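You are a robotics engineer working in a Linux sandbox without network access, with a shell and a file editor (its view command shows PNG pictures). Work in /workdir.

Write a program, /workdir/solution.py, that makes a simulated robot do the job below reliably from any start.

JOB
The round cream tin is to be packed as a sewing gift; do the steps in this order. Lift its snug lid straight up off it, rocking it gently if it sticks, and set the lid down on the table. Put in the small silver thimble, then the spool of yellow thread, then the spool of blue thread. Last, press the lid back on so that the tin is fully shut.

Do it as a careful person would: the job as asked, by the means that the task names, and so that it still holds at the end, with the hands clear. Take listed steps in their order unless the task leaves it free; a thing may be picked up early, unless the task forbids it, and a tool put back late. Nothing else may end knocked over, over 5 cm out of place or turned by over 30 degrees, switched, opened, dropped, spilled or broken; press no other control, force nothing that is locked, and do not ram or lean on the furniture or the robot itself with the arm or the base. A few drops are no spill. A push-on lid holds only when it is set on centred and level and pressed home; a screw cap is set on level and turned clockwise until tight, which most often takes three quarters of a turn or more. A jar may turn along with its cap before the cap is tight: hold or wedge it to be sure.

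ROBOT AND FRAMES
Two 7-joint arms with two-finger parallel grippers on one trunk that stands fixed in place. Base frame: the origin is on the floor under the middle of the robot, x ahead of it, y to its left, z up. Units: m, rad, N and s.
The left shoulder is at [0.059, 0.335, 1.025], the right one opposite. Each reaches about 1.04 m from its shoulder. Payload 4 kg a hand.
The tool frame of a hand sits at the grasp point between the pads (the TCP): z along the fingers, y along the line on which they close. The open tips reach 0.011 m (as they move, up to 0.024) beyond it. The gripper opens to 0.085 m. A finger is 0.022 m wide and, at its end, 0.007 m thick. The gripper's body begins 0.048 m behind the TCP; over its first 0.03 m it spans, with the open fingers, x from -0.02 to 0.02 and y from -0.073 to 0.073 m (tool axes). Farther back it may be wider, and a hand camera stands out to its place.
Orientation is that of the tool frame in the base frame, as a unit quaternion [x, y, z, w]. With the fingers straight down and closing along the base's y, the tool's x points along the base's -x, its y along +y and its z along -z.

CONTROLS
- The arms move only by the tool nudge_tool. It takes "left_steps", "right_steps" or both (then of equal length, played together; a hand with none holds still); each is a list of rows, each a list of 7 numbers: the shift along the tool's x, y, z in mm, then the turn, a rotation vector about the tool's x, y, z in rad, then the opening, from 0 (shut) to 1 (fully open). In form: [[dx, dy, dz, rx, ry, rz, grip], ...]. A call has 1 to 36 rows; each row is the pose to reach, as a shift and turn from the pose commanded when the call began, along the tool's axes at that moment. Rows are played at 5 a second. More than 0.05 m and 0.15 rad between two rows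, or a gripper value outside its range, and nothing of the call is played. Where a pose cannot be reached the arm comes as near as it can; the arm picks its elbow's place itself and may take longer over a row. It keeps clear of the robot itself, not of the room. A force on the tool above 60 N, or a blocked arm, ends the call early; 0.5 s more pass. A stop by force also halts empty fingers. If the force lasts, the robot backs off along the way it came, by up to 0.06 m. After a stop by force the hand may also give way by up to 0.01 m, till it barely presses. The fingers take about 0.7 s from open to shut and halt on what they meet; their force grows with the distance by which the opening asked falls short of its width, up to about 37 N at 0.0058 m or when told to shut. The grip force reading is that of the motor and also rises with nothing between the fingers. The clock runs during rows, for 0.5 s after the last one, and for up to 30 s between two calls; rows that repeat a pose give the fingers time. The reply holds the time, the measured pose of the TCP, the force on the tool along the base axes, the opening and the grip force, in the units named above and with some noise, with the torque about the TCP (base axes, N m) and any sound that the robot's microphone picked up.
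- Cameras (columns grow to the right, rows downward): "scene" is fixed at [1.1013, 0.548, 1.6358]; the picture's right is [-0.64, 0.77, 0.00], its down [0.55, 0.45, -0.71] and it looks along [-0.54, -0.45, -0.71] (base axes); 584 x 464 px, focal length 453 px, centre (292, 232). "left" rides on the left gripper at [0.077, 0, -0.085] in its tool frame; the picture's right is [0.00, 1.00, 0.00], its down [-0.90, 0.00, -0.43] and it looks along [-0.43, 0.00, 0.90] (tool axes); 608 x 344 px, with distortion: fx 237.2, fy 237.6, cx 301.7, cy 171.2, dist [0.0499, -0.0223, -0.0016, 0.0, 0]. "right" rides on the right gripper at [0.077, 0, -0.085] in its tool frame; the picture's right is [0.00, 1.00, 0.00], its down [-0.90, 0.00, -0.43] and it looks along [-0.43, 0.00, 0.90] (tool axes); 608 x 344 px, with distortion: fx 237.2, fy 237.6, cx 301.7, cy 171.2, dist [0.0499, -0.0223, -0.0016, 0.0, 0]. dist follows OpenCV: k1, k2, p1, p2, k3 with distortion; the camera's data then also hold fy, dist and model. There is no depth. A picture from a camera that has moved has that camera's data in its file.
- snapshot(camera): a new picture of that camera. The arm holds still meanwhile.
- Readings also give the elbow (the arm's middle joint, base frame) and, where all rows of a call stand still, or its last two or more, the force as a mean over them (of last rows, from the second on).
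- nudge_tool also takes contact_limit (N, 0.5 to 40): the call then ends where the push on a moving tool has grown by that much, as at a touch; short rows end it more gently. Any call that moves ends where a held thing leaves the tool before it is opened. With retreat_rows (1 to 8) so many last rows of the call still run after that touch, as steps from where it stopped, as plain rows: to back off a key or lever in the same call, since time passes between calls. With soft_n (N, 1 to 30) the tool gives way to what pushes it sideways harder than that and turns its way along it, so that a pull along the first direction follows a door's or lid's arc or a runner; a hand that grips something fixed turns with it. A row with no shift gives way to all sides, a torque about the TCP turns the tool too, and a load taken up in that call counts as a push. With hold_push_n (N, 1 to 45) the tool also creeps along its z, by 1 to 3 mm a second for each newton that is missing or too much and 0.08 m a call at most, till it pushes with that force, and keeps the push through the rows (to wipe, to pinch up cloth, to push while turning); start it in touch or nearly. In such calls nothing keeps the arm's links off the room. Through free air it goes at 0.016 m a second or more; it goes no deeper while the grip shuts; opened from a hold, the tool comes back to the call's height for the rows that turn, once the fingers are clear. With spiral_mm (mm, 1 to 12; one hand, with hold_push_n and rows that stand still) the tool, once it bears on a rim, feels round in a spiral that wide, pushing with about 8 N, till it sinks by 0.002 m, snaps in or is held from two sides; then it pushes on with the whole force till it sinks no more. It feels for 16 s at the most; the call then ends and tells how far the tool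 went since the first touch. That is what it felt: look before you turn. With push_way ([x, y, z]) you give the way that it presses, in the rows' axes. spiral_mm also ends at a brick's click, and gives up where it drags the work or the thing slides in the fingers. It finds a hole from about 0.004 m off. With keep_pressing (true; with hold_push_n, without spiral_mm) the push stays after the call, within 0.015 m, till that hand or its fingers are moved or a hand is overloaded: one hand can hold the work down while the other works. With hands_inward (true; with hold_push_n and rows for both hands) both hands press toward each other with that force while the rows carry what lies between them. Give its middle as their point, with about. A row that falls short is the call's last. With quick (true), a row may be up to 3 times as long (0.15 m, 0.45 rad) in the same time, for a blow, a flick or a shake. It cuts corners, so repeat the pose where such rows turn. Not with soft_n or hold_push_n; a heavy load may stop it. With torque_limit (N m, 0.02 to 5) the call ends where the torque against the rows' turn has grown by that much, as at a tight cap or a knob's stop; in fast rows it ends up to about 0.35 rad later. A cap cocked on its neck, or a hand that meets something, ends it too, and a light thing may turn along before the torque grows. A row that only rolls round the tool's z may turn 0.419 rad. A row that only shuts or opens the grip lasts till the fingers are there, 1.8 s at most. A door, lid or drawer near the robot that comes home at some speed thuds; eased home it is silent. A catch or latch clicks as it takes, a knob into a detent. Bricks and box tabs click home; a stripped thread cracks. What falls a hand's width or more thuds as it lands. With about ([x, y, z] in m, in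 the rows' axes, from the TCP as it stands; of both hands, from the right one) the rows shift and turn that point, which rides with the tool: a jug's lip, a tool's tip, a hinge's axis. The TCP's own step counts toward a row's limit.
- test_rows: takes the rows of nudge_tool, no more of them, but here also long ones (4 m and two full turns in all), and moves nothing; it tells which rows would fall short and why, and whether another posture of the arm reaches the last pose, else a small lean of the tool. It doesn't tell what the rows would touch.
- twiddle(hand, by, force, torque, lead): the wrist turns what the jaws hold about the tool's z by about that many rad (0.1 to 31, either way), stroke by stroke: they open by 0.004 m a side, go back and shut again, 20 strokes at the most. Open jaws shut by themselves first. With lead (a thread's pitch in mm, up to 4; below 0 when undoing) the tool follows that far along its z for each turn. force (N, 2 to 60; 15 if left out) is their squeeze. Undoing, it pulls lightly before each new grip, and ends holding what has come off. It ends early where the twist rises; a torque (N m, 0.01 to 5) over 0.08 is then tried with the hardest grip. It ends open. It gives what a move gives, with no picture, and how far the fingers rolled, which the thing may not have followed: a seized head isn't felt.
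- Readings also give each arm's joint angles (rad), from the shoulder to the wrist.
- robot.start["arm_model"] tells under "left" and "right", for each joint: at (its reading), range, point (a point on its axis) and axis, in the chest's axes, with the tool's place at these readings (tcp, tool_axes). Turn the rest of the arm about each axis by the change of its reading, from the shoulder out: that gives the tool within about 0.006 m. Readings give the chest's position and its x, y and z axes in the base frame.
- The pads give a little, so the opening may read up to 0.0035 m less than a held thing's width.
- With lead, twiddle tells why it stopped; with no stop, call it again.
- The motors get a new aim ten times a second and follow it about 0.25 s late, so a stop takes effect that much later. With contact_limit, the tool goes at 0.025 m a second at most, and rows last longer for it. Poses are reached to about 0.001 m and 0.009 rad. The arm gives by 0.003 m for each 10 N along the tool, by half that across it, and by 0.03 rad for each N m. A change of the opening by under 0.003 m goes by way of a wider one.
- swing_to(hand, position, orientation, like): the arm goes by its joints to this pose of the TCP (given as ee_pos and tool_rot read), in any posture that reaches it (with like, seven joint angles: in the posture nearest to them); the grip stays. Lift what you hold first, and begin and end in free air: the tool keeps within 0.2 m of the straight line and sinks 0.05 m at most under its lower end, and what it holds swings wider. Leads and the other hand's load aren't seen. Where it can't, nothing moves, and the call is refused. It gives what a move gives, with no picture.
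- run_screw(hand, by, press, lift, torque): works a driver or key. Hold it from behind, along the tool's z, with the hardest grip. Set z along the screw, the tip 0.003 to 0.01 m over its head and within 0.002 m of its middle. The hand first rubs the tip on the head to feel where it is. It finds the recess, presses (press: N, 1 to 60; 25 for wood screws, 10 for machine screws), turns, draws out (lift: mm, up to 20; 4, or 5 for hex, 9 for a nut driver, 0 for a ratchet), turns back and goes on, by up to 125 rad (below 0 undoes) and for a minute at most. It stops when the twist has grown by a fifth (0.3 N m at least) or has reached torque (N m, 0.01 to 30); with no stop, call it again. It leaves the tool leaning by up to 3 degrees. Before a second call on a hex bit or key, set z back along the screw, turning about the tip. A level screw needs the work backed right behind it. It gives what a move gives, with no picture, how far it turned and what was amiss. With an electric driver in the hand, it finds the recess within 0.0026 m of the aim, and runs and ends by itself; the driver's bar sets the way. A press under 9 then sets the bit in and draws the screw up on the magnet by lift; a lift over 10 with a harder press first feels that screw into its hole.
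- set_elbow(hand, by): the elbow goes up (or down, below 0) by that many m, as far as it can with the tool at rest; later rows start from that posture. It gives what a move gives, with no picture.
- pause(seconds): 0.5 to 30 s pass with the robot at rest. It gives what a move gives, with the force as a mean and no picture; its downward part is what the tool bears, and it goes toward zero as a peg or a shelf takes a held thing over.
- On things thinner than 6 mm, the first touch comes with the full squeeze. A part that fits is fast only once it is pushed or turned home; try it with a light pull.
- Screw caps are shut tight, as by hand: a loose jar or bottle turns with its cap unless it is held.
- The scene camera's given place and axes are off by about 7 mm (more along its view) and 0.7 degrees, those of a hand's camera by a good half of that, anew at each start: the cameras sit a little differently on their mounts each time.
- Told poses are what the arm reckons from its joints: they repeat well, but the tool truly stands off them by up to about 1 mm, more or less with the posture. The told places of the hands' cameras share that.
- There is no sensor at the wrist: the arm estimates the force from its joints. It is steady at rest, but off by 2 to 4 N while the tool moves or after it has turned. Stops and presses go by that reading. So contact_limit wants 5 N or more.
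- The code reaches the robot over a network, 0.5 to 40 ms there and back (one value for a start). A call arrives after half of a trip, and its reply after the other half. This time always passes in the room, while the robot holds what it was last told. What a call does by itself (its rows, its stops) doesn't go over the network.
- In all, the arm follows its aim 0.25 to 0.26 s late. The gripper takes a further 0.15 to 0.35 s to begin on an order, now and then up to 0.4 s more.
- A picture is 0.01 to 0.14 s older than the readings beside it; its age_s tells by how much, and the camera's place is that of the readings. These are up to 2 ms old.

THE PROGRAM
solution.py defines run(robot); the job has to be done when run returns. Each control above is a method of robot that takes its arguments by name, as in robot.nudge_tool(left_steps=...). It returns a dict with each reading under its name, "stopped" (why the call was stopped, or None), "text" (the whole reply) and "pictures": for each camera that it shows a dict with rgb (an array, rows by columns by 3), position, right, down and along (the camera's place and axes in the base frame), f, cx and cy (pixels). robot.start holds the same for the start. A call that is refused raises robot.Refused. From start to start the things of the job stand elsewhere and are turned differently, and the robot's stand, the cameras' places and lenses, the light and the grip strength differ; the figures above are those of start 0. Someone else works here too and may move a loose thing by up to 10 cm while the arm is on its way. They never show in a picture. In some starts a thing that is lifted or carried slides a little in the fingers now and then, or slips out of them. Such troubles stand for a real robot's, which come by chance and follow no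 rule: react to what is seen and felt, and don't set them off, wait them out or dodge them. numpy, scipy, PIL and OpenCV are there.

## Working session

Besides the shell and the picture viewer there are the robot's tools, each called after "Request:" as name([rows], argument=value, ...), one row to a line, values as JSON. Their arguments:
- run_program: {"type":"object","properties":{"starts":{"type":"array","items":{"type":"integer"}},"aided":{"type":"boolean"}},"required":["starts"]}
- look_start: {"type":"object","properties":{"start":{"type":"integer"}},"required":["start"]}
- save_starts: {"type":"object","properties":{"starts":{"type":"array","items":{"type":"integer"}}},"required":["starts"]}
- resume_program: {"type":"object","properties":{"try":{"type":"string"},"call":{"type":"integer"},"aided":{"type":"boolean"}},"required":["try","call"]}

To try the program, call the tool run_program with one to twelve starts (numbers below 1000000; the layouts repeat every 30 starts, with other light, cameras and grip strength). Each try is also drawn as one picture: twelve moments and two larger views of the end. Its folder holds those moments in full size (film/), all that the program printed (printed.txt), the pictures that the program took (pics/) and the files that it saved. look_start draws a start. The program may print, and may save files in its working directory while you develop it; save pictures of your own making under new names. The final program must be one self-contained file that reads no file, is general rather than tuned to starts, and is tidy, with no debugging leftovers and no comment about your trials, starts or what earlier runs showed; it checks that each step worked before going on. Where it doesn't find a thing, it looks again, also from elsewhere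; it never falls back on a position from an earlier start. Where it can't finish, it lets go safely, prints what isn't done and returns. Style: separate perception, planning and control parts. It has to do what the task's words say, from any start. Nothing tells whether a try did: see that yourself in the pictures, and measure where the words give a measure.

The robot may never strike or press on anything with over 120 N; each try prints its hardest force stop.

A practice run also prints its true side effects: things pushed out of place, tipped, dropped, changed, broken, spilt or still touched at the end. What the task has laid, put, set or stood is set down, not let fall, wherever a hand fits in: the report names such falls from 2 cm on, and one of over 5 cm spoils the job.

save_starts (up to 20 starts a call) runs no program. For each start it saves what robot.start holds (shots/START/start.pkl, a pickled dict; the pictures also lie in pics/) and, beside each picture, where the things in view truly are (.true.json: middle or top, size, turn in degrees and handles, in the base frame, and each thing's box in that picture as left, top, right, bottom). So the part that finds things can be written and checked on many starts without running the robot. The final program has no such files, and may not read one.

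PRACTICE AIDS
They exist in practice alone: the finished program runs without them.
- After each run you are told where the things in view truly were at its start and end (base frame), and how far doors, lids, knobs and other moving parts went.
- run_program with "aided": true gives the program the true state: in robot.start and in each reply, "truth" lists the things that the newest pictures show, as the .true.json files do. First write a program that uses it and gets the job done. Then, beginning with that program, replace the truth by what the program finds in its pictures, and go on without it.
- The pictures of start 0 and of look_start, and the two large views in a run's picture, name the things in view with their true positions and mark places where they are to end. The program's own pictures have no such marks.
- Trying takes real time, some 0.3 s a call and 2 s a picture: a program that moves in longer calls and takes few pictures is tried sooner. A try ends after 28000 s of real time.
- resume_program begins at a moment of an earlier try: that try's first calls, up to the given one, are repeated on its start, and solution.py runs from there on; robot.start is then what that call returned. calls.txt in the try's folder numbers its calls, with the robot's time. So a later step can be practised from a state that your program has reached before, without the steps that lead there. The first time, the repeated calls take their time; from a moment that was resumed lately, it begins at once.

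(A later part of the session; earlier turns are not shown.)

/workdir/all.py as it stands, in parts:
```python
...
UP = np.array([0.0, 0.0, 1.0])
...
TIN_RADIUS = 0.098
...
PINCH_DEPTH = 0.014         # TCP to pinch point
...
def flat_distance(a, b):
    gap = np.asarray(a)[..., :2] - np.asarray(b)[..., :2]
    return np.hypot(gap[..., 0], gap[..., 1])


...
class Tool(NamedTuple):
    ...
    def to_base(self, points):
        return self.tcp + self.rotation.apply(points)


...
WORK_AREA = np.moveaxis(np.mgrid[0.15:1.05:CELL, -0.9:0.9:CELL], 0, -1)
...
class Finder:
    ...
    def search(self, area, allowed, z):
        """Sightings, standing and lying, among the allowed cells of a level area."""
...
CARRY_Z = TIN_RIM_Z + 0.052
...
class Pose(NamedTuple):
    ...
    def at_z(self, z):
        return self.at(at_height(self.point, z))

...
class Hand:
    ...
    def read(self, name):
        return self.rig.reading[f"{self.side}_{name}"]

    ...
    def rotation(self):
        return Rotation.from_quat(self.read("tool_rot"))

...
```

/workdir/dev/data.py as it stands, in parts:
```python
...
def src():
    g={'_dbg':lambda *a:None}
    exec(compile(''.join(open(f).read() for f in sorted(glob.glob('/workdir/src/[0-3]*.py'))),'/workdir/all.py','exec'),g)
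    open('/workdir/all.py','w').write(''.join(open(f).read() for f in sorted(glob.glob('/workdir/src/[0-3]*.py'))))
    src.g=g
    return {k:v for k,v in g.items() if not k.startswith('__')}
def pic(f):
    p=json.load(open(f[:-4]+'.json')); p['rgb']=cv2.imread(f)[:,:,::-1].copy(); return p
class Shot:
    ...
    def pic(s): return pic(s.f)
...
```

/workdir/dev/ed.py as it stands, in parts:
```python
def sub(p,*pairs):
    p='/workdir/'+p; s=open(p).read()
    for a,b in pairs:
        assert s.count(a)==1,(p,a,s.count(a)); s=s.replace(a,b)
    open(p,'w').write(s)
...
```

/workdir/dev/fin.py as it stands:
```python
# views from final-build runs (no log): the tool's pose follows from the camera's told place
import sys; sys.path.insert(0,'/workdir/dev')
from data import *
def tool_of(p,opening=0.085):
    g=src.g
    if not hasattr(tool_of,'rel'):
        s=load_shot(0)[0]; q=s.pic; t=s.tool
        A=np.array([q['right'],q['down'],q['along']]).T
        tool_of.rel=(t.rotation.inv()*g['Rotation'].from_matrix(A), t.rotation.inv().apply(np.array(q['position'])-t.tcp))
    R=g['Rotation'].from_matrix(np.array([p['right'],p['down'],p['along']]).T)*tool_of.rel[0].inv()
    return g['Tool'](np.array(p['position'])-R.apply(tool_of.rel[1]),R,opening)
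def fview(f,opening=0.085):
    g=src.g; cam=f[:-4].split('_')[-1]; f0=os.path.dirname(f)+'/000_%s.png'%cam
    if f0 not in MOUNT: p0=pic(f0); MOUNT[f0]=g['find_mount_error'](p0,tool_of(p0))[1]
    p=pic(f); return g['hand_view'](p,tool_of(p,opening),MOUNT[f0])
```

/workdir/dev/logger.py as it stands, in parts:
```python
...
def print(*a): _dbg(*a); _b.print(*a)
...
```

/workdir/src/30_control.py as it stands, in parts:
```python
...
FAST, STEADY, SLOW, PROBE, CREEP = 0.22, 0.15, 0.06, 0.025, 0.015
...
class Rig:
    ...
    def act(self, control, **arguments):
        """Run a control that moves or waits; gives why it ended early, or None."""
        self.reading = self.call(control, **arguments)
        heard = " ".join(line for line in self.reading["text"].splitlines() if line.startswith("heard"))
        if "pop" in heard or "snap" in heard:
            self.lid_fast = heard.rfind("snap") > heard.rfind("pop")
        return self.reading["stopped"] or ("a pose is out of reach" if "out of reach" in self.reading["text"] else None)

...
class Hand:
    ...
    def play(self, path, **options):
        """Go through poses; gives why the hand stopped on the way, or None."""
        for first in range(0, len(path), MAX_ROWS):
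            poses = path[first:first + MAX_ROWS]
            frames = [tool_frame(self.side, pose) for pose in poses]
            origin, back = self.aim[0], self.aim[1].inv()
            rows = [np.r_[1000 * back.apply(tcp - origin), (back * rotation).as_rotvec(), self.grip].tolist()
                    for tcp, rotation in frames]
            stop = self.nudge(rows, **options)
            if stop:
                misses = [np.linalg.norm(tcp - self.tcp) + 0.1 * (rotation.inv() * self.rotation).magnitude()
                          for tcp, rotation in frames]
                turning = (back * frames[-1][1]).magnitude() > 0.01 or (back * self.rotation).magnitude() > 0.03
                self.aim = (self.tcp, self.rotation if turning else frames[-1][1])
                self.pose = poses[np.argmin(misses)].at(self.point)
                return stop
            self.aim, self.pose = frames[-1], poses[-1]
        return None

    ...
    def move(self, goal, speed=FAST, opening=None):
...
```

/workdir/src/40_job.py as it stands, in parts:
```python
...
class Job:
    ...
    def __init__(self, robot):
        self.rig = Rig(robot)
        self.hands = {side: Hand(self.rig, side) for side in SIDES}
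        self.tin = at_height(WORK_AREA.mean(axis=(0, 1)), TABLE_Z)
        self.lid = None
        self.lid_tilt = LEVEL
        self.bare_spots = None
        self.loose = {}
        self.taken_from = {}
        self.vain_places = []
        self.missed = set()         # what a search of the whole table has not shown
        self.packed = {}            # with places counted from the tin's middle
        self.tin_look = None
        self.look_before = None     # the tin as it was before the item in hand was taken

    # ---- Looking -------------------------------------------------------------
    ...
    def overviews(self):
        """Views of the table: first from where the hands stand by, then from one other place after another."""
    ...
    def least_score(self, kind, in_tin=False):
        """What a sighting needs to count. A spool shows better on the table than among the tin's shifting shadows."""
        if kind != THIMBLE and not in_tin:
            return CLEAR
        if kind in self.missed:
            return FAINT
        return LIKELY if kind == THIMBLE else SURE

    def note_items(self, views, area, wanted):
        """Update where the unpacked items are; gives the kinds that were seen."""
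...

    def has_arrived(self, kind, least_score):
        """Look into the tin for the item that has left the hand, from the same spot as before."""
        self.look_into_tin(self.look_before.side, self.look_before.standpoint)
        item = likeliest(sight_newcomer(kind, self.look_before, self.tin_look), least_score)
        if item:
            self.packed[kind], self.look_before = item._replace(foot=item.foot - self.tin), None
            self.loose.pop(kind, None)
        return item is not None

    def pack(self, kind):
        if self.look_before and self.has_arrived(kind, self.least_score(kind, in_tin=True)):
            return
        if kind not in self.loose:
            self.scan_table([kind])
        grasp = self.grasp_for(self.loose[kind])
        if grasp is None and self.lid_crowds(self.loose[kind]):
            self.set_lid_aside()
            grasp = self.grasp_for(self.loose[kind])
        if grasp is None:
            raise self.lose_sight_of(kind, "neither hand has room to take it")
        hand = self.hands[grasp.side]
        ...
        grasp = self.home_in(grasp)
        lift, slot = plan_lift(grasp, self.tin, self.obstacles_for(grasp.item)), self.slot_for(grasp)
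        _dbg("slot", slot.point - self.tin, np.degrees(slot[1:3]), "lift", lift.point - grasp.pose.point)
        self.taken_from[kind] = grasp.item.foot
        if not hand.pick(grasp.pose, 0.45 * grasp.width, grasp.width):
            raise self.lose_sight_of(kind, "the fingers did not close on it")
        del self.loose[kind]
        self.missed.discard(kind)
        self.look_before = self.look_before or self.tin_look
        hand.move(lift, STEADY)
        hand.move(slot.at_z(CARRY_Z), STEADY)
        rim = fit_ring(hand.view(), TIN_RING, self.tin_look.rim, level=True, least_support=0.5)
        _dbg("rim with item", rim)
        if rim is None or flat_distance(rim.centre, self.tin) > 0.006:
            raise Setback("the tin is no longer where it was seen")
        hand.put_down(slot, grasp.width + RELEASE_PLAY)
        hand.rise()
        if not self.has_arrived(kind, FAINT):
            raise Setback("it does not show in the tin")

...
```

View /workdir/v/p502.png

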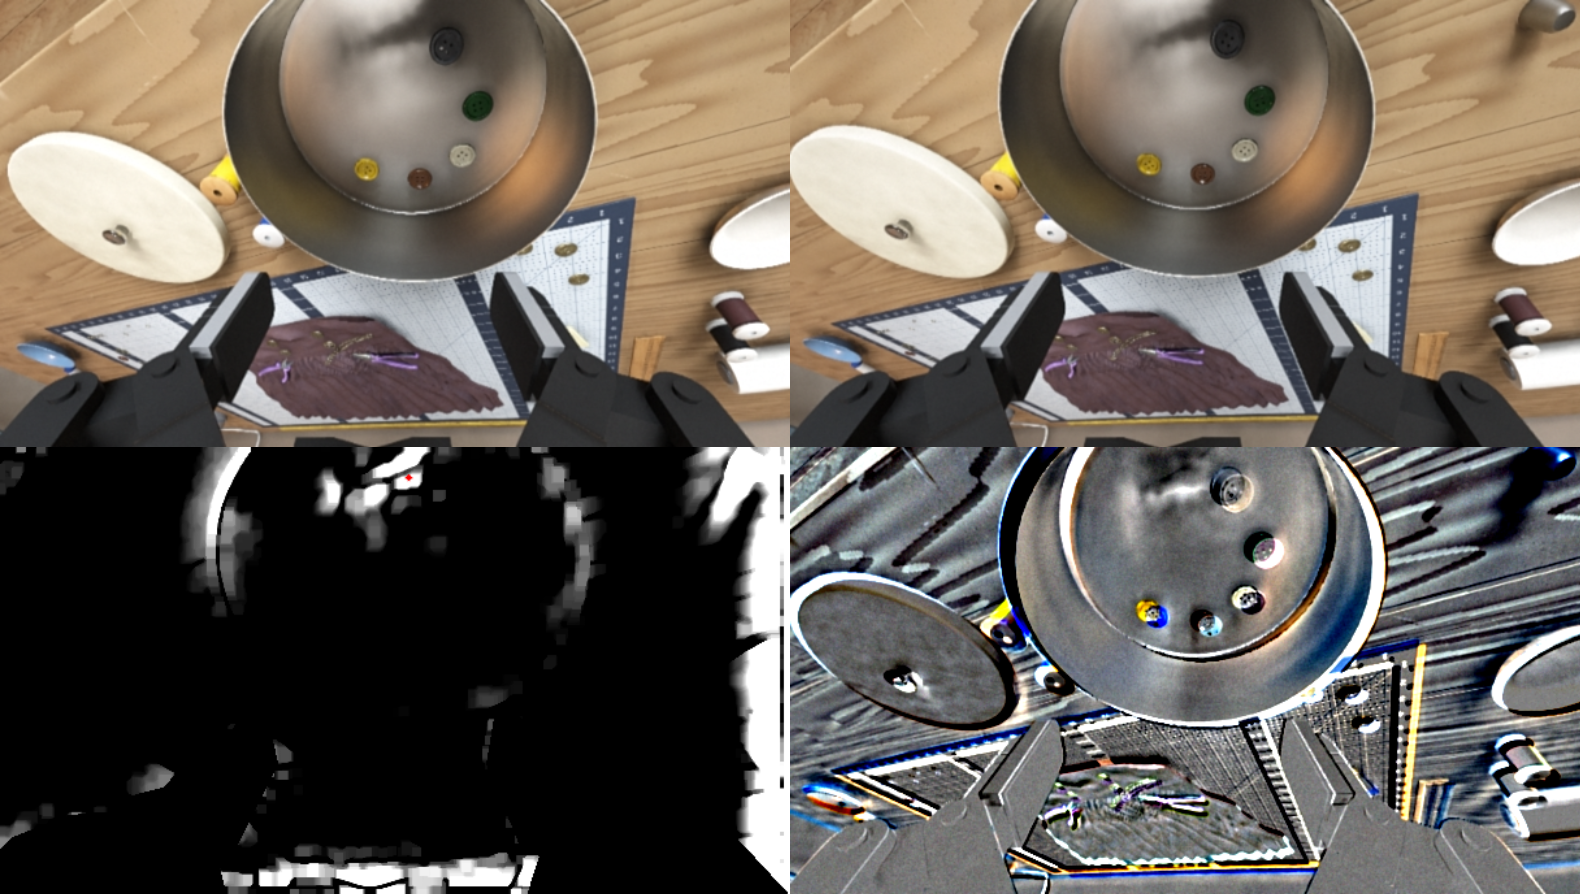

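```bash
cd /workdir && cat > /tmp/t4.py <<'E'
import sys; sys.path.insert(0,'/workdir/dev')
from fin import *
globals().update(src())
np.set_printoptions(precision=4,suppress=True)
for r in ('043_start502','043_start501','042_start441','041_start423'):
    print(r)
    for f in sorted(glob.glob('/workdir/runs/%s/pics/*left.png'%r)):
        t=tool_of(pic(f)); print('  ',f[-12:-9],t.to_base(PINCH_DEPTH*UP),t.rotation.apply(UP))
E
python /tmp/t4.py; timeout 500 python dev/pairs.py
```

```text
043_start502
   000 [0.4494 0.093  1.0916] [-0.0009  0.0009 -1.    ]
   005 [0.567  0.1605 1.0495] [ 0.1951  0.0005 -0.9808]
   010 [0.5669 0.1603 1.0498] [ 0.1954  0.0005 -0.9807]
   017 [0.5668 0.1602 1.0497] [ 0.1954  0.0004 -0.9807]
   036 [ 0.6873 -0.1513  0.939 ] [ 0.2512 -0.195  -0.9481]
   038 [0.6386 0.3119 0.9166] [-0.0025  0.0007 -1.    ]
   042 [0.6373 0.3113 0.8212] [-0.3488 -0.0824 -0.9336]
   050 [ 0.6916 -0.1465  0.9391] [ 0.26   -0.1978 -0.9451]
   098 [0.5712 0.1637 1.0495] [ 0.201   0.005  -0.9796]
   108 [0.5712 0.1637 1.0495] [ 0.201   0.005  -0.9796]
043_start501
   000 [0.4441 0.117  1.1112] [-0.0055 -0.0005 -1.    ]
   003 [0.5714 0.261  1.0496] [ 0.1939  0.0148 -0.9809]
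   008 [ 0.6919 -0.0494  0.942 ] [ 0.1475 -0.0902 -0.9849]
   011 [ 0.6892 -0.049   0.9029] [ 0.1973 -0.0559 -0.9787]
   021 [0.7119 0.1939 0.9393] [ 0.208   0.0092 -0.9781]
   023 [0.7117 0.1935 0.94  ] [ 0.1881  0.0498 -0.9809]
   031 [0.7114 0.1932 0.9392] [ 0.0019  0.0027 -1.    ]
   033 [ 0.6885 -0.0493  0.9408] [ 0.1407 -0.0875 -0.9862]
   036 [0.7508 0.404  0.9164] [ 0.0166 -0.0017 -0.9999]
   040 [0.7476 0.4018 0.8222] [-0.0155 -0.1227 -0.9923]
   046 [ 0.689  -0.0497  0.9399] [ 0.1397 -0.0895 -0.9861]
   049 [0.5692 0.261  1.0489] [ 0.2015  0.0096 -0.9794]
   053 [0.7516 0.4056 0.9163] [ 0.0164 -0.0011 -0.9999]
   057 [0.7495 0.4027 0.8215] [-0.0209 -0.1193 -0.9926]
   063 [ 0.6808 -0.0415  0.9167] [ 0.0486 -0.133  -0.9899]
   071 [ 0.688  -0.0496  0.9399] [ 0.1414 -0.0904 -0.9858]
   110 [0.5679 0.2594 1.0487] [ 0.2005  0.0132 -0.9796]
   134 [ 0.6886 -0.0507  0.9397] [ 0.2026 -0.06   -0.9774]
   137 [0.7101 0.1944 0.9398] [ 0.0016  0.0001 -1.    ]
   139 [0.7108 0.1945 0.8311] [ 0.2071  0.0066 -0.9783]
   146 [ 0.6889 -0.0492  0.939 ] [ 0.2022 -0.0551 -0.9778]
   148 [ 0.6904 -0.0506  0.9052] [ 0.2027 -0.0548 -0.9777]
   150 [ 0.6895 -0.0502  0.9046] [ 0.2027 -0.0553 -0.9777]
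   158 [ 0.6889 -0.0505  0.9412] [ 0.1464 -0.0838 -0.9857]
042_start441
   000 [0.449  0.0988 1.0415] [-0.0011 -0.0012 -1.    ]
   003 [0.57   0.2586 1.05  ] [ 0.1979  0.0098 -0.9802]
   007 [ 0.6897 -0.0519  0.9417] [ 0.1415 -0.0888 -0.9859]
   010 [ 0.6899 -0.0492  0.9017] [ 0.1971 -0.059  -0.9786]
   020 [0.6904 0.1961 0.9401] [ 0.2035  0.0064 -0.9791]
   028 [0.6895 0.1957 0.9396] [-0.0038 -0.004  -1.    ]
   030 [ 0.6894 -0.0501  0.9396] [ 0.1423 -0.0842 -0.9862]
   033 [0.7506 0.3999 0.9157] [ 0.005  0.001 -1.   ]
   037 [0.7516 0.3987 0.8213] [-0.0181 -0.1268 -0.9918]
   045 [ 0.6909 -0.0453  0.9393] [ 0.1381 -0.088  -0.9865]
   047 [0.5702 0.2649 1.0497] [ 0.2025  0.0138 -0.9792]
   051 [0.7609 0.3422 0.917 ] [ 0.0324 -0.0006 -0.9995]
   055 [0.761  0.3409 0.8219] [ 0.0047 -0.121  -0.9926]
   061 [ 0.6726 -0.0371  0.9154] [ 0.0861 -0.0899 -0.9922]
   070 [ 0.6899 -0.0494  0.9398] [ 0.1412 -0.0827 -0.9865]
   109 [0.5693 0.2598 1.0498] [ 0.2002  0.0141 -0.9797]
   133 [ 0.6907 -0.05    0.9395] [ 0.2024 -0.0566 -0.9777]
   136 [0.6892 0.1962 0.9401] [ 0.0022  0.0017 -1.    ]
   138 [0.6902 0.1961 0.8321] [ 0.2114  0.009  -0.9774]
   145 [ 0.6902 -0.0498  0.939 ] [ 0.2029 -0.0527 -0.9778]
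   147 [ 0.6912 -0.0504  0.9078] [ 0.2028 -0.053  -0.9778]
   155 [ 0.6902 -0.0501  0.941 ] [ 0.1395 -0.0865 -0.9864]
041_start423
   000 [0.4363 0.1456 1.1104] [-0.001  -0.0002 -1.    ]
   003 [0.5185 0.2613 1.0493] [ 0.1973  0.0103 -0.9803]
   008 [0.518  0.2608 1.0502] [ 0.1981  0.0101 -0.9801]
   015 [0.5179 0.2607 1.0501] [ 0.1979  0.0101 -0.9802]
   032 [ 0.6392 -0.0495  0.94  ] [ 0.0308 -0.0154 -0.9994]
   034 [0.6131 0.3096 0.9174] [ 0.      0.0031 -1.    ]
   038 [0.6127 0.3087 0.8217] [-0.0011  0.0035 -1.    ]
   046 [ 0.6427 -0.046   0.9395] [ 0.0321 -0.0131 -0.9994]
   049 [0.5207 0.2637 1.0505] [ 0.2036  0.0132 -0.979 ]
   053 [0.5355 0.1722 0.917 ] [ 0.005   0.0067 -1.    ]
   057 [0.5392 0.1689 0.8224] [-0.0032  0.0025 -1.    ]
   063 [ 0.6245 -0.0378  0.9165] [ 0.0032  0.0017 -1.    ]
   071 [ 0.6392 -0.0497  0.94  ] [ 0.027  -0.0189 -0.9995]
   128 [0.5175 0.2594 1.0516] [ 0.202   0.0152 -0.9793]
   138 [0.5175 0.2594 1.0516] [ 0.202   0.0152 -0.9793]
thimble 51 90 [0.63 0.91 1.13]
 true 0.46:018_106/127_right(1mm lying) 0.48:018_106/123_left(2mm lying) 0.51:018_112/073_left(1mm lying) 0.60:018_100/070_left(2mm lying) 0.60:023_140/050_left(1mm) 0.63:027_234/060_left(1mm)
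 false 0.36:017_22/052_left(4mm) 0.34:018_106/127_right(1mm lying) 0.29:011_22/052_left(3mm) 0.27:023_134/050_left(2mm)
 none new 0.41:026_start234/069_right(5mm) 0.34:028_233/127_right(1mm) 0.27:018_111/145_left(3mm) 0.26:018_112/143_right(1mm) 0.22:028_233/090_right(2mm) 0.21:011_15/046_left(4mm) 0.19:023_135/116_right(0mm) 0.17:018_108/149_left(1mm)
spool 97 90 [0.6  0.83 0.97]
 true 0.47:023_138/076_right(1mm) 0.55:023_141/105_right(2mm) 0.55:011_23/106_right(1mm) 0.56:017_23/094_right(1mm) 0.56:023_142/100_right(1mm) 0.57:018_112/166_right(1mm lying)
 false 0.50:028_233/113_right(1mm lying) 0.41:027_234/105_right(1mm) 0.39:017_115/085_right(1mm) 0.37:017_114/096_right(0mm)
 none new 0.47:028_233/127_right(1mm) 0.35:026_start234/069_right(5mm) 0.21:018_111/145_left(3mm) 0.17:023_135/116_right(0mm) 0.15:018_112/143_right(1mm) 0.15:011_15/046_left(4mm) 0.13:028_233/090_right(2mm) 0.13:018_100/046_left(2mm)
```

```bash
cd /workdir && for f in $(grep -l "stopped in row.*left the tool" runs/*/trace.txt | tail -14); do echo $f; grep -m1 -A3 "stopped in row.*left the tool" $f | cut -c1-135; done 2>/dev/null | head -70
```

```text
runs/008_start4/trace.txt
  #60 64.9  move R [0.6316, -0.2895, 0.9174] F [2.0, 2.3, -2.4] o 0.0 q7 1.606 stopped in row 7 (right hand): the held thing left the t
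  #61  snap 28 right 
BUTTONS [[0.03, -0.05], [0.055, -0.01], [0.045, 0.03], [-0.035, 0.04], [0.01, 0.05]]
LOST yellow spool
runs/009_start26/trace.txt
  #106 107.2  move L [0.64, 0.3013, 0.8436] F [1.3, 1.5, -1.6] o 0.0 q7 2.7 stopped in row 1 (left hand): the held thing left the tool 
  #107  snap 49 left 
  #108 109.9  move L [0.6411, 0.0508, 0.9303] F [2.1, 3.9, -1.0] o 0.0 q7 2.735   
  #109  snap 50 right 
runs/011_start15/trace.txt
  #35 63.1  move<pack L [0.6075, 0.1064, 0.93] F [0.1, -3.5, -1.2] o 0.0 q7 1.368 stopped in row 11 (left hand): the held thing left th
Setback in 'put in the thimble': it slipped from the fingers.
  #36 66.6  move<look_down_on<look_into_tin L [0.6408, 0.0026, 0.9531] F [0.0, 1.7, 2.2] o 0.0853 q7 2.735   
  #37  snap 11 left look_down_on<look_into_tin<note_arrival
runs/011_start4/trace.txt
  #53 95.8  move<pack R [0.6297, -0.2344, 0.9314] F [1.7, 3.6, -2.1] o 0.0 q7 1.663 stopped in row 9 (right hand): the held thing left 
Setback in 'put in the yellow spool': it slipped from the fingers.
  #54 99.4  move<look_down_on<look_into_tin R [0.6409, -0.0041, 0.9534] F [-0.4, -0.8, 2.0] o 0.0851 q7 2.759   
  #55  snap 16 right look_down_on<look_into_tin<note_arrival
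runs/017_start15/trace.txt
  #70 127.2  move<pack R [0.6641, -0.1711, 0.9305] F [1.2, -1.5, 0.2] o 0.0 q7 1.436 stopped in row 11 (right hand): the held thing lef
Setback in 'put in the blue spool': it slipped from the fingers.
  #71 130.9  move<look_down_on<look_into_tin R [0.6405, -0.0014, 0.9535] F [-0.4, -1.1, -1.6] o 0.0853 q7 2.749   
  #72  snap 20 right look_down_on<look_into_tin<has_arrived
runs/018_start101/trace.txt
  #136 229.8  move<rise<carry_lid L [0.6401, 0.275, 0.9316] F [-1.2, -0.9, -0.6] o 0.0 q7 2.646 stopped in row 12 (left hand): the held
Setback in 'press the lid on': it slipped from the fingers.
  #137 231.3  move<look_down_on<look_at_lid L [0.6401, 0.2746, 0.9931] F [-1.0, -0.5, -1.2] o 0.0853 q7 2.67   
  #138  snap 44 left look_down_on<look_at_lid<close_tin
runs/023_start135/trace.txt
  #69 135.4  move<pack R [0.6888, -0.1736, 0.9312] F [-2.2, 1.6, -0.3] o 0.0 q7 2.84 stopped in row 9 (right hand): the held thing left
Setback in 'put in the blue spool': it slipped from the fingers.
  #70 137.5  move<look_down_on<look_into_tin R [0.6424, -0.0036, 0.9529] F [-0.6, -0.5, 0.0] o 0.0852 q7 2.829   
  #71  snap 20 right look_down_on<look_into_tin<has_arrived
runs/031_start233/trace.txt
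  #132 242.4  move<rise<carry_lid L [0.4353, 0.3842, 0.8845] F [1.6, -0.3, 1.0] o 0.0 q7 2.787 stopped in row 8 (left hand): the held t
Setback in 'press the lid on': it slipped from the fingers.
  #133 244.4  move<rise<back_off L [0.435, 0.3841, 0.9302] F [1.9, 0.3, -0.5] o 0.0 q7 2.806   
  #134 245.7  move<look_down_on<look_at_lid L [0.4348, 0.384, 0.9532] F [3.2, -1.7, -0.2] o 0.0853 q7 2.815   
runs/036_start213/trace.txt
  #13 192.6  move<press_lid R [0.6394, -0.0492, 0.8945] F [0.0, 0.1, 2.4] o 0.0355 q7 2.585 stopped in row 3 (right hand): the held thi
runs/039_start0/trace.txt
  #66 104.6  move<rise<carry_lid L [0.6708, 0.2912, 0.9381] F [0.3, 0.3, 0.2] o 0.0 q7 2.793 stopped in row 12 (left hand): the held th
Setback in 'close': it slipped from the fingers.
  #67 106.1  move<look_down_on<look_at_lid L [0.6675, 0.2906, 1.0002] F [-0.2, -0.1, -1.2] o 0.0851 q7 2.709   
  #68  snap 24 left look_down_on<look_at_lid<close_tin
```

```bash
cd /workdir && cp -r src /tmp/src_v3 && cat > /tmp/e3.py <<'E'
import sys; sys.path.insert(0,'/workdir/dev')
from ed import sub
sub('src/30_control.py',
('''            if stop:
                misses = [''','''            if stop:
                if "contact_limit" not in options:
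                    self.rig.act("pause", seconds=0.7)      # stopped at speed, the hand overshoots before it settles
                misses = ['''))
sub('src/40_job.py',
('''        self.look_before = None     # the tin as it was before the item in hand was taken
''','''        self.look_before = None     # the tin as it was before the latest item came near it
'''),
('''    def has_arrived(self, kind, least_score):
''','''    def carry_item(self, hand, *poses):
        """Carry the gripped item toward the tin; only once it has come near may it be in there."""
        try:
            for pose in poses:
                hand.move(pose, STEADY)
        finally:
            if flat_distance(hand.point, self.tin) < TIN_RADIUS + 0.03:
                self.look_before = self.look_before or self.tin_look

    def is_plainly_outside(self, kind):
        return kind in self.note_items(next(self.overviews()), WORK_AREA, ())

    def has_arrived(self, kind, least_score):
'''),
('''        if self.look_before and self.has_arrived(kind, self.least_score(kind, in_tin=True)):
            return
''','''        if self.look_before and not self.is_plainly_outside(kind):
            if self.has_arrived(kind, self.least_score(kind, in_tin=True)):
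                return
'''),
('''        self.look_before = self.look_before or self.tin_look
        hand.move(lift, STEADY)
        hand.move(slot.at_z(CARRY_Z), STEADY)
''','''        self.carry_item(hand, lift, slot.at_z(CARRY_Z))
'''))
E
python /tmp/e3.py && sh dev/build.sh "{'move<carry_item<pack':[2,6,10],'item':(30,170),'seed':11}"
```

```text
1787 solution.py
```

Request:
run_program(starts=[22,21,4,5,23,8,9,12], aided=true)

```text
start 22: the program ran to its end; ended at 223 s after 119 calls; force stops 0; side effects: thimble was dropped, not set down; thimble was let fall 12 cm into its place; picture: runs/044_start22/film.png
truly, at the start (base frame, m): button tin middle [0.69, -0.15, 0.822], turned -90.0 degrees; thimble middle [0.639, 0.311, 0.791], turned -89.0 degrees; thread spool middle [0.679, -0.308, 0.801], turned 13.0 degrees; thread spool middle [0.736, -0.303, 0.801], turned 147.0 degrees; lid middle [0.69, -0.15, 0.868], turned -90.0 degrees
truly, at the end (base frame, m): button tin middle [0.69, -0.15, 0.822], turned -90.0 degrees; thimble middle [0.696, -0.14, 0.792], turned -30.0 degrees; thread spool middle [0.667, -0.197, 0.805], turned 69.0 degrees; thread spool middle [0.635, -0.159, 0.798], turned -88.0 degrees; lid middle [0.69, -0.15, 0.868], turned -92.0 degrees; white dish middle [0.89, 0.11, 0.79], turned -90.0 degrees; button middle [0.735, -0.12, 0.786], turned -57.0 degrees; button middle [0.745, -0.16, 0.786], turned -24.0 degrees
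truly, parts that move: chain-nose pliers grip turns from 21 (shut) to 0 (open) degrees: 20.8 at the start, 20.8 to 20.8 on the way, 20.8 at the end; chain-nose pliers grip turns from 17 (shut) to 0 (open) degrees: 17 at the start, 17 to 17 on the way, 17 at the end; chain-nose pliers grip turns from 17 (shut) to 0 (open) degrees: 17 at the start, 17 to 17 on the way, 17 at the end; chain-nose pliers grip turns from 21 (shut) to 0 (open) degrees: 20.8 at the start, 20.8 to 20.8 on the way, 20.8 at the end
Setback in 'put in the thimble': it slipped from the fingers.
Setback in 'put in the blue spool': it slipped from the fingers.
The tin is packed and shut.

start 21: the program ran to its end; ended at 268 s after 129 calls; force stops 0; side effects: none; picture: runs/044_start21/film.png
truly, at the start (base frame, m): button tin middle [0.69, -0.05, 0.822], turned -90.0 degrees; thimble middle [0.751, 0.4, 0.791], turned 1.0 degrees; thread spool middle [0.715, -0.229, 0.801], turned 101.0 degrees; thread spool middle [0.683, -0.399, 0.801], turned 98.0 degrees; lid middle [0.69, -0.05, 0.868], turned -90.0 degrees
truly, at the end (base frame, m): button tin middle [0.69, -0.05, 0.822], turned -90.0 degrees; thread spool middle [0.715, -0.229, 0.801], turned 101.0 degrees; thread spool middle [0.683, -0.399, 0.801], turned 98.0 degrees; lid middle [0.69, 0.257, 0.801], turned -66.0 degrees; button middle [0.655, -0.01, 0.786], turned 42.0 degrees; button middle [0.7, 0.0, 0.786], turned -90.0 degrees; button middle [0.72, -0.1, 0.786], turned 9.0 degrees; button middle [0.735, -0.02, 0.786], turned -57.0 degrees; white dish middle [0.89, 0.21, 0.79], turned -90.0 degrees; button middle [0.745, -0.06, 0.786], turned -24.0 degrees
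Setback in 'put in the thimble': it slipped from the fingers.
Setback in 'put in the thimble': it is not where it was seen.
Setback in 'put in the thimble': it is not where it was seen.
Setback in 'put in the thimble': the lid does not lie free on the table.
Setback in 'put in the thimble': it is not where it was seen.
Setback in 'put in the thimble': it is not where it was seen.
Setback in 'put in the thimble': it is not where it was seen.
Not done: put in the thimble, put in the yellow spool, put in the blue spool, press the lid on.

start 4: the program ran to its end; ended at 208 s after 117 calls; force stops 0; side effects: thimble was dropped, not set down; thimble was let fall 12 cm into its place; picture: runs/044_start4/film.png
truly, at the start (base frame, m): button tin middle [0.64, 0.0, 0.822], turned -90.0 degrees; thimble middle [0.744, 0.141, 0.791], turned 35.0 degrees; thread spool middle [0.637, -0.419, 0.801], turned -34.0 degrees; thread spool middle [0.63, -0.207, 0.801], turned -83.0 degrees; lid middle [0.64, 0.0, 0.868], turned -90.0 degrees
truly, at the end (base frame, m): button tin middle [0.64, 0.0, 0.822], turned -90.0 degrees; lid middle [0.64, 0.0, 0.868], turned -90.0 degrees; white dish middle [0.84, 0.26, 0.79], turned -90.0 degrees
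truly, parts that move: chain-nose pliers grip turns from 21 (shut) to 0 (open) degrees: 20.8 at the start, 20.8 to 20.8 on the way, 20.8 at the end; chain-nose pliers grip turns from 17 (shut) to 0 (open) degrees: 17 at the start, 17 to 17 on the way, 17 at the end
Setback in 'put in the thimble': it slipped from the fingers.
Setback in 'put in the blue spool': it slipped from the fingers.
The tin is packed and shut.

start 5: the program ran to its end; ended at 210 s after 118 calls; force stops 0; side effects: thimble was dropped, not set down; thimble was let fall 12 cm into its place; picture: runs/044_start5/film.png
truly, at the start (base frame, m): button tin middle [0.64, 0.05, 0.822], turned -90.0 degrees; thimble middle [0.677, 0.253, 0.791], turned -178.0 degrees; thread spool middle [0.594, -0.347, 0.801], turned 176.0 degrees; thread spool middle [0.698, -0.41, 0.801], turned -178.0 degrees; lid middle [0.64, 0.05, 0.868], turned -90.0 degrees
truly, at the end (base frame, m): button tin middle [0.64, 0.05, 0.822], turned -90.0 degrees; lid middle [0.64, 0.05, 0.868], turned -90.0 degrees; white dish middle [0.84, 0.31, 0.79], turned -90.0 degrees
truly, parts that move: chain-nose pliers grip turns from 21 (shut) to 0 (open) degrees: 20.8 at the start, 20.8 to 20.8 on the way, 20.8 at the end; chain-nose pliers grip turns from 17 (shut) to 0 (open) degrees: 17 at the start, 17 to 17 on the way, 17 at the end
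Setback in 'put in the thimble': it slipped from the fingers.
Setback in 'put in the blue spool': it slipped from the fingers.
The tin is packed and shut.

start 23: the program ran to its end; ended at 213 s after 134 calls; force stops 0; side effects: thimble was dropped, not set down; thread spool was dropped, not set down; thimble was let fall 12 cm into its place; thread spool was let fall 11 cm into its place; picture: runs/044_start23/film.png
truly, at the start (base frame, m): button tin middle [0.44, 0.1, 0.822], turned -90.0 degrees; thimble middle [0.522, 0.243, 0.791], turned 28.0 degrees; thread spool middle [0.335, -0.081, 0.801], turned 10.0 degrees; thread spool middle [0.372, -0.286, 0.801], turned -55.0 degrees; lid middle [0.44, 0.1, 0.868], turned -90.0 degrees; spare crest button middle [0.615, 0.16, 0.785], turned 40.0 degrees; spare crest button middle [0.63, 0.2, 0.785], turned -70.0 degrees
truly, at the end (base frame, m): button tin middle [0.44, 0.1, 0.822], turned -90.0 degrees; lid middle [0.44, 0.1, 0.868], turned -91.0 degrees; white dish middle [0.64, 0.36, 0.79], turned -90.0 degrees
Setback in 'put in the thimble': it slipped from the fingers.
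Setback in 'put in the blue spool': it slipped from the fingers.
Setback in 'put in the blue spool': not in sight: blue spool.
The tin is packed and shut.

start 8: the program ran to its end; ended at 364 s after 163 calls; force stops 0; side effects: thimble was dropped, not set down; thimble was let fall 12 cm into its place; picture: runs/044_start8/film.png
truly, at the start (base frame, m): button tin middle [0.64, 0.0, 0.822], turned -90.0 degrees; thimble middle [0.658, 0.383, 0.791], turned -156.0 degrees; thread spool middle [0.636, -0.262, 0.801], turned 42.0 degrees; thread spool middle [0.519, -0.157, 0.801], turned -80.0 degrees; lid middle [0.64, 0.0, 0.868], turned -90.0 degrees
truly, at the end (base frame, m): button tin middle [0.64, 0.0, 0.822], turned -90.0 degrees; thimble middle [0.744, 0.013, 0.791], turned 60.0 degrees; thread spool middle [0.636, -0.262, 0.801], turned 42.0 degrees; thread spool middle [0.519, -0.157, 0.801], turned -80.0 degrees; lid middle [0.639, -0.431, 0.797], turned -130.0 degrees; button middle [0.605, 0.04, 0.786], turned 42.0 degrees; button middle [0.65, 0.05, 0.786], turned -90.0 degrees; button middle [0.67, -0.05, 0.786], turned 9.0 degrees; white dish middle [0.84, 0.26, 0.79], turned -90.0 degrees; button middle [0.685, 0.03, 0.786], turned -57.0 degrees; button middle [0.695, -0.01, 0.786], turned -24.0 degrees
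truly, parts that move: chain-nose pliers grip turns from 21 (shut) to 0 (open) degrees: 20.8 at the start, 20.8 to 20.8 on the way, 20.8 at the end
Setback in 'put in the thimble': it slipped from the fingers.
Setback in 'put in the thimble': it is not where it was seen.
Setback in 'put in the thimble': not in sight: thimble.
Setback in 'put in the thimble': it is not where it was seen.
Setback in 'put in the thimble': it is not where it was seen.
Setback in 'put in the thimble': it is not where it was seen.
Setback in 'put in the thimble': it is not where it was seen.
Not done: put in the thimble, put in the yellow spool, put in the blue spool, press the lid on.

start 9: the program ran to its end; ended at 214 s after 118 calls; force stops 0; side effects: thimble was dropped, not set down; thimble was let fall 12 cm into its place; picture: runs/044_start9/film.png
truly, at the start (base frame, m): button tin middle [0.64, 0.05, 0.822], turned -90.0 degrees; thimble middle [0.625, 0.293, 0.791], turned 108.0 degrees; thread spool middle [0.611, -0.363, 0.801], turned 73.0 degrees; thread spool middle [0.523, -0.101, 0.801], turned 152.0 degrees; lid middle [0.64, 0.05, 0.868], turned -90.0 degrees
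truly, at the end (base frame, m): button tin middle [0.64, 0.05, 0.822], turned -90.0 degrees; lid middle [0.64, 0.05, 0.868], turned -91.0 degrees; white dish middle [0.84, 0.31, 0.79], turned -90.0 degrees
truly, parts that move: chain-nose pliers grip turns from 21 (shut) to 0 (open) degrees: 20.8 at the start, 20.8 to 20.8 on the way, 20.8 at the end; chain-nose pliers grip turns from 17 (shut) to 0 (open) degrees: 17 at the start, 17 to 17 on the way, 17 at the end
Setback in 'put in the thimble': it slipped from the fingers.
Setback in 'put in the blue spool': it slipped from the fingers.
The tin is packed and shut.

start 12: the program ran to its end; ended at 269 s after 151 calls; force stops 0; side effects: thread spool was dropped, not set down; thread spool was let fall 12 cm into its place; picture: runs/044_start12/film.png
truly, at the start (base frame, m): button tin middle [0.64, 0.0, 0.822], turned -90.0 degrees; thimble middle [0.738, 0.297, 0.791], turned 130.0 degrees; thread spool middle [0.515, -0.217, 0.801], turned -145.0 degrees; thread spool middle [0.634, -0.462, 0.801], turned 143.0 degrees; lid middle [0.64, 0.0, 0.868], turned -90.0 degrees
truly, at the end (base frame, m): button tin middle [0.64, 0.0, 0.822], turned -90.0 degrees; thimble middle [0.622, 0.008, 0.792], turned 147.0 degrees; thread spool middle [0.591, -0.012, 0.798], turned -139.0 degrees; thread spool middle [0.66, -0.019, 0.805], turned 138.0 degrees; lid middle [0.64, 0.0, 0.868], turned -91.0 degrees; white dish middle [0.84, 0.26, 0.79], turned -90.0 degrees; button middle [0.685, 0.03, 0.786], turned -57.0 degrees; button middle [0.695, -0.01, 0.786], turned -24.0 degrees
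truly, parts that move: chain-nose pliers grip turns from 21 (shut) to 0 (open) degrees: 20.8 at the start, 20.8 to 20.8 on the way, 20.8 at the end; chain-nose pliers grip turns from 17 (shut) to 0 (open) degrees: 17 at the start, 17 to 17 on the way, 17 at the end; chain-nose pliers grip turns from 21 (shut) to 0 (open) degrees: 20.8 at the start, 20.8 to 20.8 on the way, 20.8 at the end
Setback in 'put in the thimble': it slipped from the fingers.
Setback in 'put in the yellow spool': it slipped from the fingers.
Setback in 'put in the yellow spool': not in sight: yellow spool.
The tin is packed and shut.
```

```bash
cd /workdir && sed -n '/INJECT/,$p' runs/044_start21/trace.txt | grep -v -E "snap|sight (yellow|blue)" | sed -E 's/F \[[^]]*\] //; s/q7 [0-9.]+//' | cut -c1-190 | head -90
```

```text
INJECT drop at 152
  #35 61.1  move<carry_item<pack L [0.6986, 0.1079, 0.9315] o 0.0  the held thing left the tool   thimble[0.697, 0.097, 0.806]/3
Setback in 'put in the thimble': it slipped from the fingers.
  #37 67.1  move<stand_by<withdraw L [0.5688, 0.259, 1.0645] o 0.0848    
sight thimble [0.712, 0.092]=0.45 [0.554, 0.481]L1.5=0.37
sight thimble [0.526, -0.569]L0.3=0.36 [0.467, -0.726]=0.34
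  #40 73.9 cpu3.7 move<look_down_on<look_into_tin L [0.6892, -0.049, 0.9527] o 0.0848     button[0.655, -0.01, 0.786]/0
ring open tin c[0.691, -0.0501, 0.8652] s[-0.01, -0.006] sup0.87
  #42 78.2  move<home_in<pack L [0.5542, 0.4816, 0.933] o 0.0848    
sight thimble [0.562, 0.491]L0.1=0.38 [0.676, 0.51]L4.7=0.37
  #44 83.1 cpu1.0 move<home_in<pack L [0.5599, 0.4907, 0.9324] o 0.038    
  #45 87.4  feel<home_in<pack L [0.5598, 0.4912, 0.8374] o 0.038    
close thimble [0.563, 0.493]L0.3=-0.17 [184.1253  -7.    ] 0.018
  #47 89.5  move<rise<home_in L [0.5599, 0.4901, 0.933] o 0.038    
  #48 90.8  move<home_in<pack L [0.5617, 0.4908, 0.9327] o 0.0851    
sight thimble [0.562, 0.488]L4.7=0.38 [0.507, 0.396]L5.5=0.31
  #50 95.8 cpu1.0 move<home_in<pack L [0.5617, 0.4901, 0.9325] o 0.0376    
  #51 100.1  feel<home_in<pack L [0.5619, 0.4906, 0.8369] o 0.0376    
close thimble [0.559, 0.487]L4.7=-0.24 [87.2498 -7.    ] 0.018
  #53 102.1  move<rise<home_in L [0.5621, 0.4902, 0.9328] o 0.0376    
  #54 104.0  move<home_in<pack L [0.5623, 0.4887, 0.9329] o 0.0851    
sight thimble [0.562, 0.491]L0.1=0.37 [0.539, 0.649]L0.1=0.35
  #56 109.3 cpu1.3 move<home_in<pack L [0.5601, 0.4906, 0.9327] o 0.038    
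  #57 113.6  feel<home_in<pack L [0.5602, 0.4911, 0.8372] o 0.038    
close thimble [0.563, 0.492]L0.3=-0.17 [184.1253  -7.    ] 0.018
  #59 115.7  move<rise<home_in L [0.5601, 0.4907, 0.9323] o 0.038    
  #60 117.0  move<home_in<pack L [0.5619, 0.491, 0.9326] o 0.0851    
sight thimble [0.56, 0.488]L4.6=0.41 [0.51, 0.393]L5.4=0.37
  #62 122.5 cpu1.3 move<home_in<pack L [0.5598, 0.4903, 0.9323] o 0.038    
  #63 126.9  feel<home_in<pack L [0.5603, 0.4906, 0.8371] o 0.038    
close thimble [0.557, 0.486]L4.8=-0.11 [85.8747 -7.    ] 0.018
Setback in 'put in the thimble': it is not where it was seen.
  #65 129.7  move<rise<back_off L [0.56, 0.4898, 0.9327] o 0.038    
  #66 133.7  move<stand_by<withdraw L [0.5683, 0.2595, 1.0646] o 0.0851    
sight thimble [0.699, 0.1]=0.48 [0.554, 0.482]L1.5=0.37
sight thimble [0.466, -0.727]=0.35 [0.526, -0.57]L0.3=0.32
  #69 141.7 cpu5.1 move<look_down_on<look_into_tin L [0.6889, -0.0492, 0.952] o 0.0851    
ring open tin c[0.691, -0.0501, 0.8651] s[-0.008, -0.005] sup0.88
  #71 144.9  move<home_in<pack L [0.6988, 0.1006, 0.9311] o 0.0851    
sight thimble [0.698, 0.098]=0.24 [0.838, 0.164]L1.5=0.18
Setback in 'put in the thimble': it is not where it was seen.
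  #73 150.3 cpu2.4 move<stand_by<withdraw L [0.5682, 0.259, 1.0645] o 0.0851    
sight thimble [0.699, 0.1]=0.49 [0.554, 0.481]L1.5=0.38
sight thimble [0.467, -0.732]L4.6=0.33 [0.528, -0.6]L0.3=0.30
  #76 157.2 cpu4.7 move<look_down_on<look_at_lid L [0.7208, 0.1927, 0.9539] o 0.0851    
ring lid c[0.7208, 0.1928, 0.7962] s[-0.011, -0.007] sup0.97
  #79 159.3  move<take_lid<set_lid_aside L [0.7204, 0.1933, 0.8434] o 0.0403    
lid close c[0.7199, 0.1922, 0.7958] s[-0.015, -0.006] sup0.96
  #81 160.9  feel<pick<take_lid L [0.7198, 0.1928, 0.8233] o 0.0403    
  #82 162.2  set_fingers<pick<take_lid L [0.7199, 0.1926, 0.8237] o 0.0211     lid[0.72, 0.193, 0.797]/0
  #83 165.6  move<rise<carry_lid L [0.7202, 0.1919, 0.9542] o 0.0211     thimble[0.697, 0.097, 0.936]/4 lid[0.72, 0.192, 0.927]/0
  #84 167.3  move<carry_lid<set_lid_aside L [0.6901, 0.2576, 0.9545] o 0.0211     thimble[0.676, 0.161, 0.936]/4 lid[0.69, 0.258, 0.928]/0
held lid c[0.69, 0.2576, 0.9264] s[-0.015, -0.01] sup0.92 [-0.8521 -0.5895] [ -0.0777  -0.0416 -14.1139]
  #86 172.8  feel<lower<put_down L [0.6897, 0.2578, 0.8383] o 0.0205     thimble[0.68, 0.188, 0.791]/0 lid[0.69, 0.257, 0.809]/4
  #87 174.6  feel<lower<put_down L [0.6902, 0.2577, 0.8312] o 0.0205  stopped in row 6 (left hand): TOUCH   lid[0.69, 0.257, 0.801]/3
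  #88 175.7  set_fingers<put_down<set_lid_aside L [0.6899, 0.2586, 0.8313] o 0.0452     lid[0.69, 0.257, 0.801]/2
  #89 177.7  move<rise<set_lid_aside L [0.6901, 0.2577, 0.9309] o 0.0452    
  #90 179.0  move<look_down_on<look_at_lid L [0.6901, 0.2571, 0.9542] o 0.0851    
ring lid c[0.6913, 0.2577, 0.8006] s[-0.006, 0.034] sup1.00
Setback in 'put in the thimble': the lid does not lie free on the table.
  #92 181.7  move<look_down_on<look_into_tin L [0.6885, -0.0492, 0.9522] o 0.0851    
ring open tin c[0.6911, -0.0502, 0.8651] s[-0.005, -0.007] sup0.92
  #94 186.5  move<home_in<pack L [0.7124, 0.0919, 0.9301] o 0.0851    
sight thimble [0.544, 0.044]=0.30 [0.739, 0.16]L3.6=0.30
Setback in 'put in the thimble': it is not where it was seen.
  #96 192.6 cpu1.4 move<stand_by<withdraw L [0.5684, 0.2595, 1.0637] o 0.0851    
sight thimble [0.554, 0.482]L1.5=0.38 [0.533, 0.297]L5.5=0.38
sight thimble [0.525, -0.57]L0.2=0.34 [0.467, -0.726]=0.31
  #99 199.1 cpu3.6 move<look_down_on<look_into_tin L [0.6886, -0.0498, 0.9523] o 0.0851    
ring open tin c[0.6909, -0.0501, 0.8651] s[-0.006, -0.006] sup0.92
  #101 204.5  move<home_in<pack L [0.5329, 0.2975, 0.9313] o 0.0851    
sight thimble [0.434, 0.194]=0.22 [0.54, 0.406]L3.1=0.22
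Setback in 'put in the thimble': it is not where it was seen.
  #103 211.0 cpu1.3 move<stand_by<withdraw L [0.5682, 0.259, 1.0633] o 0.0851    
sight thimble [0.555, 0.482]L1.5=0.37 [0.535, 0.299]L5.6=0.34
sight thimble [0.529, -0.6]L0.3=0.31 [0.467, -0.727]=0.30
  #106 216.8 cpu3.8 move<overviews<scan_table L [0.588, 0.109, 1.0623] o 0.0851    
sight thimble [0.553, 0.469]L4.5=0.28 [0.556, -0.221]=0.20
  #108 221.0 cpu2.2 move<stand_by<use L [0.5681, 0.2593, 1.0638] o 0.0851    
  #109 223.0  move<overviews<scan_table R [0.5875, -0.2102, 1.0638] o 0.0851    
sight thimble [0.779, -0.256]L1.9=0.32 [0.886, -0.059]L1.5=0.25
  #111 226.6 cpu1.7 move<stand_by<use R [0.5676, -0.3594, 1.0635] o 0.0851    
  #112 228.6  move<overviews<scan_table L [0.7082, 0.309, 1.0636] o 0.0851    
sight thimble [0.723, 0.253]=0.32 [1.014, 0.21]L1.7=0.28
  #114 233.3 cpu2.7 move<stand_by<use L [0.5682, 0.2596, 1.0635] o 0.0851    
  #115 235.2  move<overviews<scan_table R [0.7079, -0.4087, 1.0637] o 0.0851    
sight thimble [1.057, -0.348]L5.7=0.37 [0.944, -0.509]L1.7=0.30
  #117 238.9 cpu1.7 move<stand_by<use R [0.5681, -0.3886, 1.0637] o 0.0851    
  #118 241.6  move<overviews<scan_table L [0.5074, -0.0809, 1.0618] o 0.0851    
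sight thimble [0.525, 0.067]L3.1=0.35 [0.484, -0.391]L3.1=0.32
```

```bash
cd /workdir && cat > /tmp/falls.py <<'E'
import re,glob,numpy as np
rows=[]
for f in sorted(glob.glob('/workdir/runs/0*/trace.txt')):
    L=open(f).read().split('\n')
    for i,l in enumerate(L):
        if 'left the tool' in l and 'pack' in l and i+1<len(L):
            m=re.search(r"put in the (\w+)",L[i+1])
            if not m: continue
            kind='thimble' if m.group(1)=='thimble' else 'spool'
            hand=np.array(eval(re.search(r'[LR] (\[[^\]]+\])',l).group(1))); last=None
            for k in L[i:i+60]:
                if 'set_fingers' in k: break
                for p,t in re.findall(kind+r'(\[[^\]]+\])/(\w+)',k):
                    if kind=='thimble' or int(t)>5 : last=(np.array(eval(p)),t)
            if last is not None: rows.append((kind,'INJECT' in L[i-1],f.split('/')[-2],np.hypot(*(last[0]-hand)[:2]),last[1],last[0][2]))
for kind in('thimble','spool'):
    for inj in(False,True):
        R=sorted([r for r in rows if r[0]==kind and r[1]==inj],key=lambda r:r[3])
        print(kind,'inj' if inj else 'real',' '.join('%.2f/%s'%(r[3],r[4]) for r in R))
E
python /tmp/falls.py; sed -n '/INJECT/,$p' runs/044_start8/trace.txt | grep -v -E "snap|sight (yellow|blue)|stand_by<use" | sed -E 's/F \[[^]]*\] //; s/q7 [0-9.]+//' | cut -c1-150 | head -36
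```

```text
thimble real 0.11/96
thimble inj 0.01/0 0.01/0 0.01/3 0.01/0 0.01/96 0.02/0 0.02/96 0.02/96 0.02/96 0.03/96 0.03/96 0.03/0 0.04/96 0.04/96 0.04/96 0.05/96 0.05/0 0.05/96 0.06/4 0.07/0 0.07/96 0.07/96 0.07/96 0.07/0 0.08/96 0.10/96 0.10/0 0.13/0 0.14/95 0.14/96 0.19/96 0.23/96 0.34/96
spool real 0.03/90 0.12/90 0.14/90
spool inj 0.02/90 0.03/90 0.03/90 0.04/90 0.04/90 0.04/90 0.04/90 0.04/90 0.05/90 0.05/90 0.06/90 0.06/90 0.06/90 0.06/90 0.06/90 0.06/90 0.07/180 0.07/90 0.07/90 0.08/90 0.08/90 0.10/90 0.10/90 0.11/90 0.13/90 0.14/90 0.14/93 0.15/93 0.16/90 0.19/90 0.21/90 0.30/90 0.81/90
INJECT drop at 121
  #38 63.2  move<carry_item<pack L [0.6522, 0.1015, 0.9313] o 0.0  the held thing left the tool   thimble[0.744, 0.013, 0.791]/0
Setback in 'put in the thimble': it slipped from the fingers.
  #40 68.3  move<stand_by<withdraw L [0.5172, 0.3105, 1.0628] o 0.0853    
sight thimble [0.505, 0.525]L4.7=0.34 [0.831, 0.1]L1.4=0.32
sight thimble [0.442, -0.511]L3.2=0.17 [0.5, -0.018]=0.16
  #43 74.4 cpu3.4 move<look_down_on<look_into_tin L [0.6386, -0.001, 0.9534] o 0.0853    
ring open tin c[0.6401, 0.0004, 0.8655] s[-0.003, 0.023] sup0.87
newcomer thimble []
  #45 77.2  move<stand_by<withdraw L [0.5173, 0.3103, 1.0634] o 0.0853    
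sight thimble [0.505, 0.524]L4.7=0.34 [0.829, 0.102]L1.4=0.32
sight thimble [0.442, -0.51]L3.1=0.18 [0.631, -0.259]L1.3=0.15
  #48 83.7 cpu4.5 move<overviews<scan_table L [0.5371, 0.1605, 1.0631] o 0.0853    
sight thimble [0.887, 0.107]L4.6=0.29 [0.49, 0.249]=0.27
  #51 89.7  move<overviews<scan_table R [0.5367, -0.1598, 1.0635] o 0.0853    
sight thimble [0.484, -0.436]=0.22 [0.507, 0.205]L-0.0=0.22
  #54 96.1  move<overviews<scan_table L [0.658, 0.3598, 1.0629] o 0.0853    
sight thimble [0.979, 0.289]L4.5=0.26 [0.913, 0.562]L1.1=0.24
  #57 102.6  move<overviews<scan_table R [0.6562, -0.3591, 1.0633] o 0.0853    
sight thimble [0.989, -0.375]L2.1=0.24 [0.998, -0.294]L1.1=0.23
  #60 110.2  move<overviews<scan_table L [0.4569, -0.0293, 1.0632] o 0.0853    
sight thimble [0.438, -0.354]L0.2=0.34 [0.443, 0.123]L4.5=0.31
  #63 117.9  move<overviews<scan_table R [0.4566, 0.0299, 1.0637] o 0.0853    
sight thimble [0.432, -0.305]L0.2=0.36 [0.436, 0.169]=0.28
  #66 124.7  move<overviews<scan_table L [0.5376, 0.5591, 1.0622] o 0.0853    
sight thimble [0.657, 0.634]L4.7=0.49 [0.341, 0.748]L1.7=0.40
  #68 129.8 cpu2.2 move<home_in<pack L [0.6571, 0.6337, 0.9299] o 0.0853    
sight thimble [0.756, 0.645]L4.7=0.33 [0.56, 0.541]L4.7=0.28
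Setback in 'put in the thimble': it is not where it was seen.
  #70 134.8 cpu1.3 move<stand_by<withdraw L [0.5169, 0.3103, 1.0635] o 0.0853    
sight thimble [0.505, 0.525]L4.7=0.33 [0.833, 0.099]L1.4=0.32
sight thimble [0.429, -0.51]L-0.0=0.20 [0.631, -0.259]L1.3=0.14
  #73 142.1 cpu4.6 move<look_down_on<look_into_tin L [0.6384, -0.0008, 0.9537] o 0.0853    
ring open tin c[0.6407, 0.0007, 0.866] s[0.004, 0.022] sup0.88
newcomer thimble []
  #75 144.9  move<stand_by<withdraw L [0.5179, 0.3112, 1.0628] o 0.0853    
```

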